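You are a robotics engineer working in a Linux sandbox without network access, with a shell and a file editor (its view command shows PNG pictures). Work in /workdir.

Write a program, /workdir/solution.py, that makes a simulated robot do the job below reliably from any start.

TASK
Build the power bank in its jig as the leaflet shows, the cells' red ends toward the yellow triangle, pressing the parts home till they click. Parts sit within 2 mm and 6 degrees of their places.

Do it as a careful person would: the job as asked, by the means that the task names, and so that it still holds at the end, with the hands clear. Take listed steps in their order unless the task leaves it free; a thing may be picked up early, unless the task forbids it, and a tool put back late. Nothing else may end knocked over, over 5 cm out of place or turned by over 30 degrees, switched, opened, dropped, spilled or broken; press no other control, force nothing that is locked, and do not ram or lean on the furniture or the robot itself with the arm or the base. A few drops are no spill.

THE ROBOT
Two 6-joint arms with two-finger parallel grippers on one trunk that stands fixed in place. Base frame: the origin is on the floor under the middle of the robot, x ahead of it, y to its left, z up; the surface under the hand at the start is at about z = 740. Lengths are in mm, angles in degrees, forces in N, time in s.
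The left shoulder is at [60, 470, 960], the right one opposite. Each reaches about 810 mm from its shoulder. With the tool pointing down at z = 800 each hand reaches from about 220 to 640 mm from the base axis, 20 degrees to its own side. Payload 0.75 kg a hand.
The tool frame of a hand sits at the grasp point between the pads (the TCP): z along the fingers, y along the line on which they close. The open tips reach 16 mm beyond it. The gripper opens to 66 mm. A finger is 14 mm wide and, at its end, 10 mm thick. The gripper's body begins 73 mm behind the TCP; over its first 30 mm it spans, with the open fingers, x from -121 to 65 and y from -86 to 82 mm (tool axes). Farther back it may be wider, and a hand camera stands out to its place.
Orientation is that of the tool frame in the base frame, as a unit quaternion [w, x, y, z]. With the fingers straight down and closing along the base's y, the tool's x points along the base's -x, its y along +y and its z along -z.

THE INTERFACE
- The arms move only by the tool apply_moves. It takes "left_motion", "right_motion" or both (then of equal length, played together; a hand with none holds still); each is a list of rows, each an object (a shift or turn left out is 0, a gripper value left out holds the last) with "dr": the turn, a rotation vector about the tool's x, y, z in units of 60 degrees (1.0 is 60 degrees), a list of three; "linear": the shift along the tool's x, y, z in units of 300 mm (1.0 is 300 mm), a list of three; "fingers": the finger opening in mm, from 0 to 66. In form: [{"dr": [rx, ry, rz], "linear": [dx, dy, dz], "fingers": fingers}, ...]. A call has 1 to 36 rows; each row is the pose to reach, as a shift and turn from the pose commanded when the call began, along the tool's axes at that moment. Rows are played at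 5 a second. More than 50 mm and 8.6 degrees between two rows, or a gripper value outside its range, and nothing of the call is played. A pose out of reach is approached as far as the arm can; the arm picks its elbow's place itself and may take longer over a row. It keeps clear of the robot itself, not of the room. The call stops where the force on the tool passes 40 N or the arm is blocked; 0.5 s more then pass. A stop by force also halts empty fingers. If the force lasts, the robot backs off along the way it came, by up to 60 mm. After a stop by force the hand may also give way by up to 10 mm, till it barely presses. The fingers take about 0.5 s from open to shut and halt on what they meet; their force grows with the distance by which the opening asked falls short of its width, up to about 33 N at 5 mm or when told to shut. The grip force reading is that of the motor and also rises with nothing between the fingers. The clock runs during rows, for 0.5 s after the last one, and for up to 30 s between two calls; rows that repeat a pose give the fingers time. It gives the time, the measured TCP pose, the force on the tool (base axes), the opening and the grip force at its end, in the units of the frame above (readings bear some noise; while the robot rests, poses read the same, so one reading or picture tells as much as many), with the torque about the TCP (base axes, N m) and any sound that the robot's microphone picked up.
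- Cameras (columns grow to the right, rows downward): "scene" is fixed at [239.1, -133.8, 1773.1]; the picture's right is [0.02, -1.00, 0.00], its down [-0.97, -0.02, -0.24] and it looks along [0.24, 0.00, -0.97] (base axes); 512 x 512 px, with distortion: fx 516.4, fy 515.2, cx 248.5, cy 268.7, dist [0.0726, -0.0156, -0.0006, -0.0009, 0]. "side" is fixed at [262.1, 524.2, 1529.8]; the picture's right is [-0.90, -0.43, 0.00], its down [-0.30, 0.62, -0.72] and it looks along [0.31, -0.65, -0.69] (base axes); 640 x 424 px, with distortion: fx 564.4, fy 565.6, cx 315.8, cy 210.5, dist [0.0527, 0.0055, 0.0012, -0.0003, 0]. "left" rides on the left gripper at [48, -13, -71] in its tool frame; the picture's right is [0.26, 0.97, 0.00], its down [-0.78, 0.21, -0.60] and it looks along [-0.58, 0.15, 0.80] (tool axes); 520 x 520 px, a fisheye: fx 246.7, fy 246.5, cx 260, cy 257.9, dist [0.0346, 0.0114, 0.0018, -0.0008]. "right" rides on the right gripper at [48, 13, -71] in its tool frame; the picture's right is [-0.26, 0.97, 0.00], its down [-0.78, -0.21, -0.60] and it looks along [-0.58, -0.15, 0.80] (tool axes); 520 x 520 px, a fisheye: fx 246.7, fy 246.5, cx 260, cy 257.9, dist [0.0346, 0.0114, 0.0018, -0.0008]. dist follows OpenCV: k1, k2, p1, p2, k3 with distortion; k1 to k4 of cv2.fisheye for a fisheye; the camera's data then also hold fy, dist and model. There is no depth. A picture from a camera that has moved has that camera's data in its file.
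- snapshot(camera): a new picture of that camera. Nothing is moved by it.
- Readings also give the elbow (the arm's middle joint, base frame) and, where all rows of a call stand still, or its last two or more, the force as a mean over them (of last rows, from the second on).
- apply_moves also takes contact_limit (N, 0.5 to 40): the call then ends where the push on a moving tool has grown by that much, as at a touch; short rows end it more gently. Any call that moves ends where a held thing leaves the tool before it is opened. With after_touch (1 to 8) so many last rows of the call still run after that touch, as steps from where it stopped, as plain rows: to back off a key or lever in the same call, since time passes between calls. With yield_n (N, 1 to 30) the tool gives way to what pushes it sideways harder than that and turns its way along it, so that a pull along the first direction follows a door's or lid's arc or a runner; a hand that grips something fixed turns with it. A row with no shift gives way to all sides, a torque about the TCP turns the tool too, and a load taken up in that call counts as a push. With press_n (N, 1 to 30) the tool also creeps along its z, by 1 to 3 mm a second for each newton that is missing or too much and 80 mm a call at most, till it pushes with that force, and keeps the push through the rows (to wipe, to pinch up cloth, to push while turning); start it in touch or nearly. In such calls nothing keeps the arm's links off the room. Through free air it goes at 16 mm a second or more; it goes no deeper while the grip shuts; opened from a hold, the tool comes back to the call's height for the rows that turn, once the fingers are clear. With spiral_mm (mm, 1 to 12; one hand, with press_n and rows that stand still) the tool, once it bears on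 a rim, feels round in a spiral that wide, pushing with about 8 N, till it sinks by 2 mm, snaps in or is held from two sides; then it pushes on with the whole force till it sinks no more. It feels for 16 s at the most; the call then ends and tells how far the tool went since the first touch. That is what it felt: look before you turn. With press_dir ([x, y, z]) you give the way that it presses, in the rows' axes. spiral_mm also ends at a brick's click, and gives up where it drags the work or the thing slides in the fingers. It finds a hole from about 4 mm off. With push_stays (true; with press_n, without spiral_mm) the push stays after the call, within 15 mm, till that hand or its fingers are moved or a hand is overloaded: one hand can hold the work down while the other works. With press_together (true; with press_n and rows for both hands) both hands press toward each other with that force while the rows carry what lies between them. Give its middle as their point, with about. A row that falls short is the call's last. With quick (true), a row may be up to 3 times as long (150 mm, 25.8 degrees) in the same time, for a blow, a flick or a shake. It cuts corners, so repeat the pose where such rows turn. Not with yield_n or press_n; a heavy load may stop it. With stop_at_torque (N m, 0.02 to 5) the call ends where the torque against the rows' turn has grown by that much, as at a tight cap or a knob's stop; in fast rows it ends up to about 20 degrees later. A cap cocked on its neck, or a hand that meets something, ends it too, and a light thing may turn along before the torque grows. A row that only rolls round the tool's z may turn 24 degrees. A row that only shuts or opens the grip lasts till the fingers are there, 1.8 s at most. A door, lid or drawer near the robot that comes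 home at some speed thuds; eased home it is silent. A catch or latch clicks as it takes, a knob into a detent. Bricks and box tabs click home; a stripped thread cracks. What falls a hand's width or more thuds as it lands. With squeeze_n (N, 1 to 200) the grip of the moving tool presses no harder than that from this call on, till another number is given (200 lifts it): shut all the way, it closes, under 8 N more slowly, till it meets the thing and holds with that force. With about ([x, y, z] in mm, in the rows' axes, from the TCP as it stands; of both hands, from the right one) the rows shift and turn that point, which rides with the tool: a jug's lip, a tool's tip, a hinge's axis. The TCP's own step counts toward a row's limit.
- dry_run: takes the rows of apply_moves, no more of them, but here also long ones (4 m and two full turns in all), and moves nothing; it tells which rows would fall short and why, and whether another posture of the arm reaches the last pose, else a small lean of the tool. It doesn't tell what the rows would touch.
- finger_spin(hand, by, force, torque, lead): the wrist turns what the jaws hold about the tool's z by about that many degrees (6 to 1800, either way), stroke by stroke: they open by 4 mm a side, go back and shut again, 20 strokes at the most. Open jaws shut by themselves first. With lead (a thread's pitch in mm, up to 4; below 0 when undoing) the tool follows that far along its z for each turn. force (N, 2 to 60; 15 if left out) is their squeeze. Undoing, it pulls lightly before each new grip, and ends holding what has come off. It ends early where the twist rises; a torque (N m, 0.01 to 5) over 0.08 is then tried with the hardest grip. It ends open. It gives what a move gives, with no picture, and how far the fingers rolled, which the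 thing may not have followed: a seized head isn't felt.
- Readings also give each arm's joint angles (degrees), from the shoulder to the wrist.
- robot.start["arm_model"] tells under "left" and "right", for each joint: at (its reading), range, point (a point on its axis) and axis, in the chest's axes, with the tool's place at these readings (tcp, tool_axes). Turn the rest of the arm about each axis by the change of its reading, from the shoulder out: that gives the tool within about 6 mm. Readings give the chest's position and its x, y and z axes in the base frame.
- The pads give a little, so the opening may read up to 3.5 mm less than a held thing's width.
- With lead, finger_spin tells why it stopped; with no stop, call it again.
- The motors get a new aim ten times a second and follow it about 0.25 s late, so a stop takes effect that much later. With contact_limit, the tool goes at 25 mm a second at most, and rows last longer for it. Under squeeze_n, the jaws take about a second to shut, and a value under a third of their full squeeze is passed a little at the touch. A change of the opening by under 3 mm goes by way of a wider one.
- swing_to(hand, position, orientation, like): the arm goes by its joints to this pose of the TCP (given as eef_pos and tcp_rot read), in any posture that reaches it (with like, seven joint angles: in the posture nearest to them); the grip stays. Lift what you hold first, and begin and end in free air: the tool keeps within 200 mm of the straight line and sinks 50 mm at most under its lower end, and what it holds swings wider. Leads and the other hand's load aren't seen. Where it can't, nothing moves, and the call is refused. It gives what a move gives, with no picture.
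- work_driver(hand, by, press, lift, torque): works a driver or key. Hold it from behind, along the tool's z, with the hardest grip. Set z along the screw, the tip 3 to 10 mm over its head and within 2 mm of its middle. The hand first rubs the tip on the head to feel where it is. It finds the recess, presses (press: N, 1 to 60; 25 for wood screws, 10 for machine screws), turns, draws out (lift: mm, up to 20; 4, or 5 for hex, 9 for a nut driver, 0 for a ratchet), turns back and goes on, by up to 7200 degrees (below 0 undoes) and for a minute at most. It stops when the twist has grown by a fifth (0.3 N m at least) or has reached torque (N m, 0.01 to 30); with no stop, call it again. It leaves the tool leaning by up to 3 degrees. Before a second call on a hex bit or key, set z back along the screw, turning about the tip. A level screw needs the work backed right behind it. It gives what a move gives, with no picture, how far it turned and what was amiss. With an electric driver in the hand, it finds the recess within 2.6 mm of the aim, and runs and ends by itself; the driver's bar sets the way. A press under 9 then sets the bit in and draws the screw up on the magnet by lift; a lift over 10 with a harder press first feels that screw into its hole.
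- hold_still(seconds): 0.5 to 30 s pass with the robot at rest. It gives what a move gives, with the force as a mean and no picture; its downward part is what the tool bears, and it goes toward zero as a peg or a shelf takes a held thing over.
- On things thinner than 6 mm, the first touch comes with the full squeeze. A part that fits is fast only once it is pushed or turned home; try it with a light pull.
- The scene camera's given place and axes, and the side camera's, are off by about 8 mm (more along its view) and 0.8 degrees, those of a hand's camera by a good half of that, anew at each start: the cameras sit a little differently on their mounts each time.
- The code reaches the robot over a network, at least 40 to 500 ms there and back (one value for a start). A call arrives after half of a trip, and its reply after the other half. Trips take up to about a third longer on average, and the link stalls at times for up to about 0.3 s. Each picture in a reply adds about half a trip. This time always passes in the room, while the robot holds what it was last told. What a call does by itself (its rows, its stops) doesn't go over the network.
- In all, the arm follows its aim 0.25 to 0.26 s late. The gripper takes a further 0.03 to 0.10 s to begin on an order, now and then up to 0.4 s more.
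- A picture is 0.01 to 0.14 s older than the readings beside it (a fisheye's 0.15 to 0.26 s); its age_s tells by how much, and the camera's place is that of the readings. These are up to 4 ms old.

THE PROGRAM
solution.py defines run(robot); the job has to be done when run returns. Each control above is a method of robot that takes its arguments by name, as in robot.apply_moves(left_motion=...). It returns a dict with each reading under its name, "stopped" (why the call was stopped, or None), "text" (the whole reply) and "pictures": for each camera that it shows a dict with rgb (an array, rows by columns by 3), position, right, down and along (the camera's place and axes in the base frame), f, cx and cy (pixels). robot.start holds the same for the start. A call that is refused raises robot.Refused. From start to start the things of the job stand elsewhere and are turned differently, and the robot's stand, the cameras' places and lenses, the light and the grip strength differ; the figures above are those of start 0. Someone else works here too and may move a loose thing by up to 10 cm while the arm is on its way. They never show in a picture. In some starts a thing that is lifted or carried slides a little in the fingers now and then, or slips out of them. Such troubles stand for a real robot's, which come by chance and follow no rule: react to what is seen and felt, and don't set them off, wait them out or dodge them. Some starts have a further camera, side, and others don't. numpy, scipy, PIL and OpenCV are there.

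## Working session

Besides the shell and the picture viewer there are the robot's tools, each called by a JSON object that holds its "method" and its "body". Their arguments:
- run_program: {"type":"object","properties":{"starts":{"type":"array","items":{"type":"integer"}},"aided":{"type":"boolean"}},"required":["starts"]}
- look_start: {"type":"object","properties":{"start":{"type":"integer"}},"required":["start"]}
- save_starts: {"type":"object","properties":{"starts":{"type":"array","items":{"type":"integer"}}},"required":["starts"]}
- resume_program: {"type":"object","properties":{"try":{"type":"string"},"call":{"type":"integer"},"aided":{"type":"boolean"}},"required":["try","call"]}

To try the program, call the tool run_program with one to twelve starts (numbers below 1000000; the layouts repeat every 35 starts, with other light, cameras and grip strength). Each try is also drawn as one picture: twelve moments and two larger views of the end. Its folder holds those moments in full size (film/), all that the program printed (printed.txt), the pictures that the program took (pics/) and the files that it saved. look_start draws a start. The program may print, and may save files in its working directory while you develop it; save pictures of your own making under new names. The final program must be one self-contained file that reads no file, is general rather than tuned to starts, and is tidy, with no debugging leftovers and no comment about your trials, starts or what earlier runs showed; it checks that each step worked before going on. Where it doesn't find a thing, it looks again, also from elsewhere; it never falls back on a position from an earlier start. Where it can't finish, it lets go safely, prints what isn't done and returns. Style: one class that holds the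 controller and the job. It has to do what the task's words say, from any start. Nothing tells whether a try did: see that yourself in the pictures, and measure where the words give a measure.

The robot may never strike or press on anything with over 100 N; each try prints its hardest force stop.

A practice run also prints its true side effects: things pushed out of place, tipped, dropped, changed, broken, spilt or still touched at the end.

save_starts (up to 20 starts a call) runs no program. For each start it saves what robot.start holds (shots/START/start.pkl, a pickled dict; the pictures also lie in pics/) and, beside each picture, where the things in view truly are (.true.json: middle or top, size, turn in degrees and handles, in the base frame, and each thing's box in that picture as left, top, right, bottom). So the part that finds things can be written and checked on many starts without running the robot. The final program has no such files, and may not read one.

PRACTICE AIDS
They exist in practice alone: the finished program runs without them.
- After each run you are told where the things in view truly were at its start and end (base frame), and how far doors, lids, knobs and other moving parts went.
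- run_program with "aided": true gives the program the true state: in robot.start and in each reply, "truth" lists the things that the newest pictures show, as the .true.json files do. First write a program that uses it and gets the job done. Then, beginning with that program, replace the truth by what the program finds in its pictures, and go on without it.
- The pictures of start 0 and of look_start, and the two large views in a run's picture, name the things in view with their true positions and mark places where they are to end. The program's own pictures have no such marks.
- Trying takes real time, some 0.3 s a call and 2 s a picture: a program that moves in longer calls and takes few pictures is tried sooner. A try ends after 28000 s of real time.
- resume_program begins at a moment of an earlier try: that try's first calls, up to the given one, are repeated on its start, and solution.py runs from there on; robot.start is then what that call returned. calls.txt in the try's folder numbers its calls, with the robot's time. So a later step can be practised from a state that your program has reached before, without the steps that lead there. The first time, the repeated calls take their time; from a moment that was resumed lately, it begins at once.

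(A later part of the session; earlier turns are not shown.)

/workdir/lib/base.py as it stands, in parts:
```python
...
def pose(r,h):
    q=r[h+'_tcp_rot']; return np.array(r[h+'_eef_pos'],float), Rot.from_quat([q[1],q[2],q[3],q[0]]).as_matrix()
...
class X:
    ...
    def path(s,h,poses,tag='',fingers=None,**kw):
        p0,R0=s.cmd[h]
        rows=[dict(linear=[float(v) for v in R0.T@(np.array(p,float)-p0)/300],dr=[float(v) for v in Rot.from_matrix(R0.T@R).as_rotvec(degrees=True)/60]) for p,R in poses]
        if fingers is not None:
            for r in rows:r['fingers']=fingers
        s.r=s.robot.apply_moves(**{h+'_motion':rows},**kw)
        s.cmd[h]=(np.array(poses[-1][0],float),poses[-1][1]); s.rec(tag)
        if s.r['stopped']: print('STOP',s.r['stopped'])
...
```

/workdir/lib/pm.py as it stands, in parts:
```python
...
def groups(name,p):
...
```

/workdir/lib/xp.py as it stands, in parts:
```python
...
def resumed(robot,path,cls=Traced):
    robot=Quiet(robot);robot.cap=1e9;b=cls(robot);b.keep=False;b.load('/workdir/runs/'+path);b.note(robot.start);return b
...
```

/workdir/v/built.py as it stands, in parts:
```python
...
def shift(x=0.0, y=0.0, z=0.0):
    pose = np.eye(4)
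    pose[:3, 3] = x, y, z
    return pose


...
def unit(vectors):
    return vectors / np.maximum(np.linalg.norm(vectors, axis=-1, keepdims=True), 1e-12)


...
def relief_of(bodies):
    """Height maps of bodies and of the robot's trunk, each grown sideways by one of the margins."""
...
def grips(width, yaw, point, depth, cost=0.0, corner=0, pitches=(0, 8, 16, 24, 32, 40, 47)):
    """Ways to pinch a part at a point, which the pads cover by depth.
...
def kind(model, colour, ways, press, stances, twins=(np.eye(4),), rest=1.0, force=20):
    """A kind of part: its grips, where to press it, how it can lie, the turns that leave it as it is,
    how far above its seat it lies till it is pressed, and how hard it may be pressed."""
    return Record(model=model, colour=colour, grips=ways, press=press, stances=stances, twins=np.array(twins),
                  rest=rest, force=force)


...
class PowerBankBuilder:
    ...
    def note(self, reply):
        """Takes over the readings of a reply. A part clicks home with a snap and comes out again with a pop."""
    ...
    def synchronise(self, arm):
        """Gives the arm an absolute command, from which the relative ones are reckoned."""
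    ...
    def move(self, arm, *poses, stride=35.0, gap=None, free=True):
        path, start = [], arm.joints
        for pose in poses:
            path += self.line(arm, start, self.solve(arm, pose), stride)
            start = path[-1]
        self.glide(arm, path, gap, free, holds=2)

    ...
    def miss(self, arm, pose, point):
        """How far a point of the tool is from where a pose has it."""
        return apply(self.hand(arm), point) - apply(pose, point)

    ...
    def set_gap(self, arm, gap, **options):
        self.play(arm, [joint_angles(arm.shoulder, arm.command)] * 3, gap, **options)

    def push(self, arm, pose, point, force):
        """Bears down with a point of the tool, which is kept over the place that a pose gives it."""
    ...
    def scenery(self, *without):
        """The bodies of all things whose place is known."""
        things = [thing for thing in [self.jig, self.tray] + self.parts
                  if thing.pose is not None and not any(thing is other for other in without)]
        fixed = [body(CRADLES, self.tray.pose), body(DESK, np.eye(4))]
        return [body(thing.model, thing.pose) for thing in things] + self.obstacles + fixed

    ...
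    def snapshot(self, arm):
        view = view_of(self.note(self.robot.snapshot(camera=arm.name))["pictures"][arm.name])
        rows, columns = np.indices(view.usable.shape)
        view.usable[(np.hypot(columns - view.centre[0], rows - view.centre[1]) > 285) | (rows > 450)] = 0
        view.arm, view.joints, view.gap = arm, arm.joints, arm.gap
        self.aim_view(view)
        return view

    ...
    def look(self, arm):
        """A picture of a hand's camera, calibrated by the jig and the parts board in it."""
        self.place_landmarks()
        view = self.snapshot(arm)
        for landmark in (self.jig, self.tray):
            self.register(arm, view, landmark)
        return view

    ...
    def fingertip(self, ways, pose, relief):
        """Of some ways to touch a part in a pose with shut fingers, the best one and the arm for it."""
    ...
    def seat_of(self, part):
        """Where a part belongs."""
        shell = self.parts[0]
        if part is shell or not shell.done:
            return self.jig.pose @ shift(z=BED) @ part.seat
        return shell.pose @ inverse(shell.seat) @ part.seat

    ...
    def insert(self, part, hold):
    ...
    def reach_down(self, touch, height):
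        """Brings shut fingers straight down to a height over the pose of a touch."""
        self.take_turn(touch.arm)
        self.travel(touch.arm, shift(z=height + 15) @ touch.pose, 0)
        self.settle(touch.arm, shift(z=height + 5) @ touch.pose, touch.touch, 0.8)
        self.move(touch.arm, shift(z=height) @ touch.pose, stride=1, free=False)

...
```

View /workdir/v/a.png

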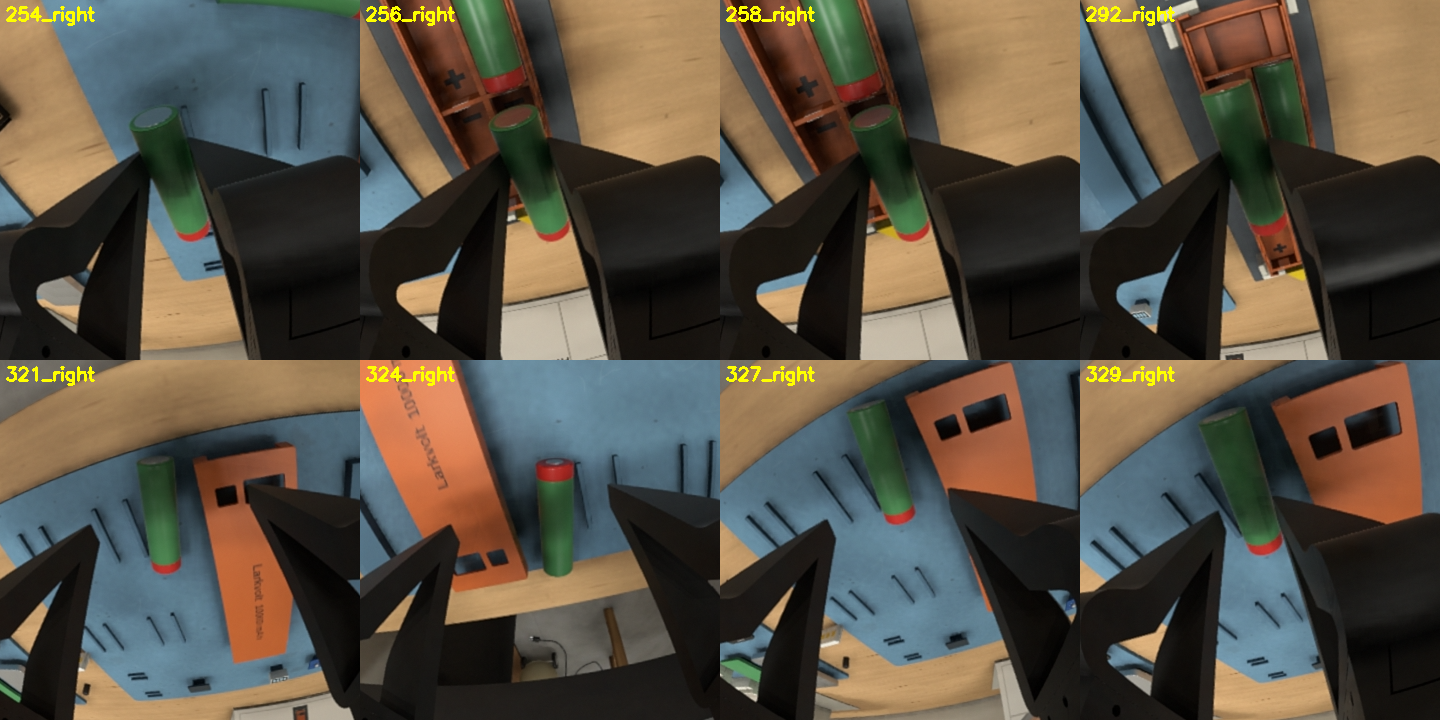

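```bash
cd /workdir; ./py - <<'EOF'
import glob,re,collections
C=collections.Counter()
for f in sorted(glob.glob('runs/02[3579]_start*/log.txt')):
    calls={int(l.split()[0]):l.split()[3] for l in open(f.replace('log.txt','calls.txt')) if l[0].isdigit()}
    for l in open(f):
        m=re.match(r' +\[(\d+)\] (.*)',l)
        if m and re.search('snap|pop|thud',m[2]):C[calls.get(int(m[1]))]+=1
print(C)
EOF
cat > solution.py <<'EOF'
import sys; sys.path.insert(0,'/workdir')
from lib.xp import *
def cells(b):return [(t['centre'],t['yaw'],t['tilt']) for t in b.robot.truth if 'cell' in t['name']]
def run(robot):
    b=resumed(robot,'025_start17/ck_snap0299.pkl');p=b.parts[4];arm=b.right
    p.pose=shift(z=7)@b.seat_of(p);b.synchronise(arm);b.look(arm)
    ways = [way for yaw in (0, 45, 90, 135) for way in grips(0, yaw, p.kind.press, 0, corner=1)]
    t=b.fingertip(ways,b.seat_of(p),relief_of(b.scenery(p)));b.reach_down(t,6.5)
    show=lambda tag,r:print(tag,round(r['clock'],1),b.miss(arm,t.pose,t.touch).round(1),arm.force,r.get('heard'))
    r=b.note(b.robot.apply_moves(right_motion=[{}],press_n=16,push_stays=True,press_dir=(arm.command[:3,:3].T@-UP).tolist()));show('press',r);print(r['text'][:300])
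    time.sleep(12)
    r=b.note(b.robot.snapshot(camera='right'));print('snap',r.get('heard'),r['text'][:200]);print(cells(b))
    r=b.note(b.robot.hold_still(seconds=1));show('hold',r)
    b.synchronise(arm);b.move(arm,shift(z=30)@t.pose,stride=5);b.set_gap(arm,60);b.look(arm);print(cells(b))
EOF
```

```text
Counter({'apply_moves': 180})
```

{"method": "resume_program", "body": {"try": "025_start17", "call": 299, "aided": true}}

```text
start 17: the program ran to its end; ended at 994 s after 14 calls; force stops 0; side effects: none; picture: runs/031_start17/film.png
truly, at the start (base frame, mm): lower shell middle [378.0, -107.0, 760.0], turned -90.0 degrees; upper shell middle [378.0, -187.0, 759.0], turned -90.0 degrees; lithium cell middle [356.0, -254.0, 754.0], turned 169.0 degrees; lithium cell middle [320.0, -225.0, 754.0], turned -102.0 degrees; lithium cell middle [646.0, -396.0, 749.0], turned -128.0 degrees; lithium cell middle [422.0, -321.0, 754.0], turned -90.0 degrees; charge board middle [530.0, -107.0, 755.0], turned -90.0 degrees; charge indicator middle [530.0, -165.0, 758.0], turned -90.0 degrees; power button middle [529.0, -406.0, 747.0], turned -167.0 degrees; indicator window middle [530.0, -255.0, 755.0], turned -90.0 degrees; port panel middle [361.0, -411.0, 749.0], turned -165.0 degrees; torch panel middle [451.0, -369.0, 752.0], turned 107.0 degrees; power bank jig middle [415.0, 0.0, 753.0], turned -90.0 degrees; pressure plate middle [515.0, -483.0, 757.0], turned -90.0 degrees; replacement screen middle [355.0, -483.0, 754.0], turned -90.0 degrees; phone board middle [435.0, -575.0, 746.0], turned -90.0 degrees
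truly, at the end (base frame, mm): lower shell middle [415.0, 0.0, 767.0], turned -90.0 degrees; upper shell middle [378.0, -187.0, 759.0], turned -91.0 degrees; lithium cell middle [392.0, -11.0, 776.0], turned 83.0 degrees; lithium cell middle [461.0, -12.0, 776.0], turned -94.0 degrees; lithium cell middle [392.0, 11.0, 771.0], turned -91.0 degrees; lithium cell middle [461.0, 11.0, 771.0], turned -90.0 degrees; charge board middle [530.0, -107.0, 755.0], turned -90.0 degrees; charge indicator middle [530.0, -165.0, 758.0], turned -90.0 degrees; power button middle [529.0, -406.0, 747.0], turned -167.0 degrees; indicator window middle [530.0, -255.0, 755.0], turned -90.0 degrees; port panel middle [361.0, -411.0, 749.0], turned -165.0 degrees; torch panel middle [451.0, -369.0, 752.0], turned 107.0 degrees; power bank jig middle [415.0, 0.0, 753.0], turned -90.0 degrees; folded blue t-shirt middle [455.0, 596.0, 769.0], turned -89.0 degrees; folded blue t-shirt middle [461.0, 588.0, 749.0], turned -91.0 degrees; power bank parts board middle [430.0, -215.0, 751.0], turned -90.0 degrees
press 972.4 [0.2 2.7 6.6] [5.4 5.8 8.9] None
clock: 972.4
left_eef_pos: [295.2, 594.1, 895.6]
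left_tcp_rot: [-0.008, -0.031, 0.999, -0.027]
left_force: [-0.4, -0.4, -0.2]
left_moment: [0.01, 0.0, -0.04]
left_finger_gap: 24.3
left_grasp_force: 0.0
left_joint angles: [-29.4, -6.3, 0.0, 130.7, 2.6, 57.9, -27.4]
left_elbow: [84.0, 483.1, 1266.7]
r
snap None taken
[([392.0, -11.0, 776.0], 83.0, 142), ([461.0, -12.0, 776.0], -98.0, 90), ([392.0, 11.0, 771.0], -91.0, 43), ([461.0, 11.0, 771.0], -90.0, 8)]
hold 987.0 [-2.6  9.2 -3.1] [ 0.1  3.6 10.5] None
[([392.0, -11.0, 776.0], 83.0, 142), ([461.0, -12.0, 776.0], -94.0, 89), ([392.0, 11.0, 771.0], -91.0, 43), ([461.0, 11.0, 771.0], -90.0, 8)]
```

```bash
cd /workdir; ./py - <<'EOF'
s=open('solution.py').read()
s=s.replace("press_n=16,push_stays=True,press_dir=(arm.command[:3,:3].T@-UP).tolist()","press_n=20,push_stays=True,press_dir=(arm.command[:3,:3].T@unit(-UP+.62*unit((arm.shoulder-t.pose[:3,3])*(1,1,0)))).tolist()").replace(";print(r['text'][:300])","")
open('solution.py','w').write(s)
EOF
```

```text
(no output)
```

{"method": "resume_program", "body": {"try": "025_start17", "call": 299, "aided": true}}

```text
start 17: the program ran to its end; ended at 998 s after 15 calls; force stops 0; side effects: none; picture: runs/032_start17/film.png
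truly, at the start (base frame, mm): lower shell middle [378.0, -107.0, 760.0], turned -90.0 degrees; upper shell middle [378.0, -187.0, 759.0], turned -90.0 degrees; lithium cell middle [356.0, -254.0, 754.0], turned 169.0 degrees; lithium cell middle [320.0, -225.0, 754.0], turned -102.0 degrees; lithium cell middle [646.0, -396.0, 749.0], turned -128.0 degrees; lithium cell middle [422.0, -321.0, 754.0], turned -90.0 degrees; charge board middle [530.0, -107.0, 755.0], turned -90.0 degrees; charge indicator middle [530.0, -165.0, 758.0], turned -90.0 degrees; power button middle [529.0, -406.0, 747.0], turned -167.0 degrees; indicator window middle [530.0, -255.0, 755.0], turned -90.0 degrees; port panel middle [361.0, -411.0, 749.0], turned -165.0 degrees; torch panel middle [451.0, -369.0, 752.0], turned 107.0 degrees; power bank jig middle [415.0, 0.0, 753.0], turned -90.0 degrees; pressure plate middle [515.0, -483.0, 757.0], turned -90.0 degrees; replacement screen middle [355.0, -483.0, 754.0], turned -90.0 degrees; phone board middle [435.0, -575.0, 746.0], turned -90.0 degrees
truly, at the end (base frame, mm): lower shell middle [415.0, 0.0, 767.0], turned -90.0 degrees; upper shell middle [378.0, -187.0, 759.0], turned -91.0 degrees; lithium cell middle [392.0, -11.0, 776.0], turned 83.0 degrees; lithium cell middle [460.0, -11.0, 771.0], turned -90.0 degrees; lithium cell middle [392.0, 11.0, 771.0], turned -91.0 degrees; lithium cell middle [460.0, 12.0, 771.0], turned -90.0 degrees; charge board middle [530.0, -107.0, 755.0], turned -90.0 degrees; charge indicator middle [530.0, -165.0, 758.0], turned -90.0 degrees; power button middle [529.0, -406.0, 747.0], turned -167.0 degrees; indicator window middle [530.0, -255.0, 755.0], turned -90.0 degrees; port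 panel middle [361.0, -411.0, 749.0], turned -165.0 degrees; torch panel middle [451.0, -369.0, 752.0], turned 107.0 degrees; power bank jig middle [415.0, 0.0, 753.0], turned -90.0 degrees; folded blue t-shirt middle [455.0, 596.0, 769.0], turned -89.0 degrees; folded blue t-shirt middle [461.0, 588.0, 749.0], turned -91.0 degrees; power bank parts board middle [430.0, -215.0, 751.0], turned -90.0 degrees
press 975.9 [ 0.4 -1.6  0.6] [18.3 15.9  6. ] snap
snap None taken
[([392.0, -11.0, 776.0], 83.0, 142), ([460.0, -11.0, 771.0], -90.0, 16), ([392.0, 11.0, 771.0], -91.0, 43), ([460.0, 11.0, 771.0], -91.0, 8)]
hold 990.5 [-0.2 -6.  -1. ] [ 7.5  3.1 10.5] None
[([392.0, -11.0, 776.0], 83.0, 142), ([460.0, -11.0, 771.0], -90.0, 18), ([392.0, 11.0, 771.0], -91.0, 43), ([460.0, 12.0, 771.0], -90.0, 8)]
```

```bash
cd /workdir; cat > solution.py <<'EOF'
import sys; sys.path.insert(0,'/workdir')
from lib.xp import *
def cells(b):return [(t['centre'],t['yaw'],t['tilt']) for t in b.robot.truth if 'cell' in t['name']]
def run(robot):
    b=resumed(robot,'025_start17/ck_snap0299.pkl');p=b.parts[4];arm=b.right
    p.pose=shift(z=7)@b.seat_of(p);b.synchronise(arm);b.look(arm)
    ways = [way for yaw in (0, 45, 90, 135) for way in grips(0, yaw, p.kind.press, 0, corner=1)]
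    t=b.fingertip(ways,b.seat_of(p),relief_of(b.scenery(p)));b.reach_down(t,6)
    show=lambda tag,r:print(tag,round(r['clock'],1),b.miss(arm,t.pose,t.touch).round(1),r.get('heard'))
    for f in(4,6,7,7.5,8,8.5,9,9.5,10,11,12,16):
        b.push(arm,t.pose,t.touch,f);show('push %g'%f,b.robot.last)
        if f>5:time.sleep(15);show('   hold',b.note(b.robot.hold_still(seconds=.5)))
    b.move(arm,shift(z=30)@t.pose,stride=5);b.set_gap(arm,60);b.look(arm);print(cells(b))
EOF
```

```text
(no output)
```

{"method": "resume_program", "body": {"try": "025_start17", "call": 299, "aided": true}}

```text
start 17: the program ran to its end; ended at 1182 s after 32 calls; force stops 0; side effects: none; picture: runs/033_start17/film.png
truly, at the start (base frame, mm): lower shell middle [378.0, -107.0, 760.0], turned -90.0 degrees; upper shell middle [378.0, -187.0, 759.0], turned -90.0 degrees; lithium cell middle [356.0, -254.0, 754.0], turned 169.0 degrees; lithium cell middle [320.0, -225.0, 754.0], turned -102.0 degrees; lithium cell middle [646.0, -396.0, 749.0], turned -128.0 degrees; lithium cell middle [422.0, -321.0, 754.0], turned -90.0 degrees; charge board middle [530.0, -107.0, 755.0], turned -90.0 degrees; charge indicator middle [530.0, -165.0, 758.0], turned -90.0 degrees; power button middle [529.0, -406.0, 747.0], turned -167.0 degrees; indicator window middle [530.0, -255.0, 755.0], turned -90.0 degrees; port panel middle [361.0, -411.0, 749.0], turned -165.0 degrees; torch panel middle [451.0, -369.0, 752.0], turned 107.0 degrees; power bank jig middle [415.0, 0.0, 753.0], turned -90.0 degrees; pressure plate middle [515.0, -483.0, 757.0], turned -90.0 degrees; replacement screen middle [355.0, -483.0, 754.0], turned -90.0 degrees; phone board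 middle [435.0, -575.0, 746.0], turned -90.0 degrees
truly, at the end (base frame, mm): lower shell middle [416.0, 1.0, 767.0], turned -90.0 degrees; upper shell middle [378.0, -187.0, 759.0], turned -91.0 degrees; lithium cell middle [393.0, -10.0, 776.0], turned 83.0 degrees; lithium cell middle [461.0, -10.0, 771.0], turned -90.0 degrees; lithium cell middle [393.0, 12.0, 771.0], turned -91.0 degrees; lithium cell middle [461.0, 12.0, 771.0], turned -90.0 degrees; charge board middle [530.0, -107.0, 755.0], turned -90.0 degrees; charge indicator middle [530.0, -165.0, 758.0], turned -90.0 degrees; power button middle [529.0, -406.0, 747.0], turned -167.0 degrees; indicator window middle [530.0, -255.0, 755.0], turned -90.0 degrees; port panel middle [361.0, -411.0, 749.0], turned -165.0 degrees; torch panel middle [451.0, -369.0, 752.0], turned 107.0 degrees; power bank jig middle [415.0, 0.0, 753.0], turned -90.0 degrees; folded blue t-shirt middle [455.0, 596.0, 769.0], turned -89.0 degrees; folded blue t-shirt middle [461.0, 588.0, 749.0], turned -91.0 degrees; power bank parts board middle [430.0, -215.0, 751.0], turned -90.0 degrees
push 4 970.3 [-0.3 -2.5  6. ] None
push 6 972.5 [-0.5 -4.2  4.5] None
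   hold 989.0 [-0.6 -4.4  2. ] None
push 7 991.3 [-1.  -5.9 -0.7] snap
   hold 1007.7 [-0.8 -6.  -0.9] None
push 7.5 1010.0 [-0.7 -6.  -1. ] None
   hold 1026.5 [-0.5 -6.  -1.2] None
push 8 1028.7 [-0.5 -6.  -1.3] None
   hold 1045.3 [-0.3 -6.4 -1.4] None
push 8.5 1047.5 [-0.3 -6.4 -1.3] None
   hold 1063.9 [-0.1 -6.3 -1.3] None
push 9 1066.0 [-0.1 -6.3 -1.3] None
   hold 1082.5 [-0.1 -6.3 -1.4] None
push 9.5 1084.8 [-0.1 -6.3 -1.3] None
   hold 1101.2 [ 0.  -6.3 -1.3] None
push 10 1103.3 [ 0.  -6.3 -1.3] None
   hold 1119.8 [ 0.1 -6.2 -1.3] None
push 11 1122.1 [ 0.  -6.2 -1.3] None
   hold 1138.6 [ 0.1 -6.2 -1.3] None
push 12 1140.7 [ 0.2 -6.2 -1.4] None
   hold 1157.2 [ 0.1 -6.4 -1.4] None
push 16 1159.4 [-0.1 -6.9 -1.4] None
   hold 1175.8 [ 0.2 -7.2 -1.5] None
[([393.0, -10.0, 776.0], 83.0, 142), ([461.0, -10.0, 771.0], -90.0, 23), ([393.0, 12.0, 771.0], -91.0, 42), ([461.0, 12.0, 771.0], -90.0, 8)]
```

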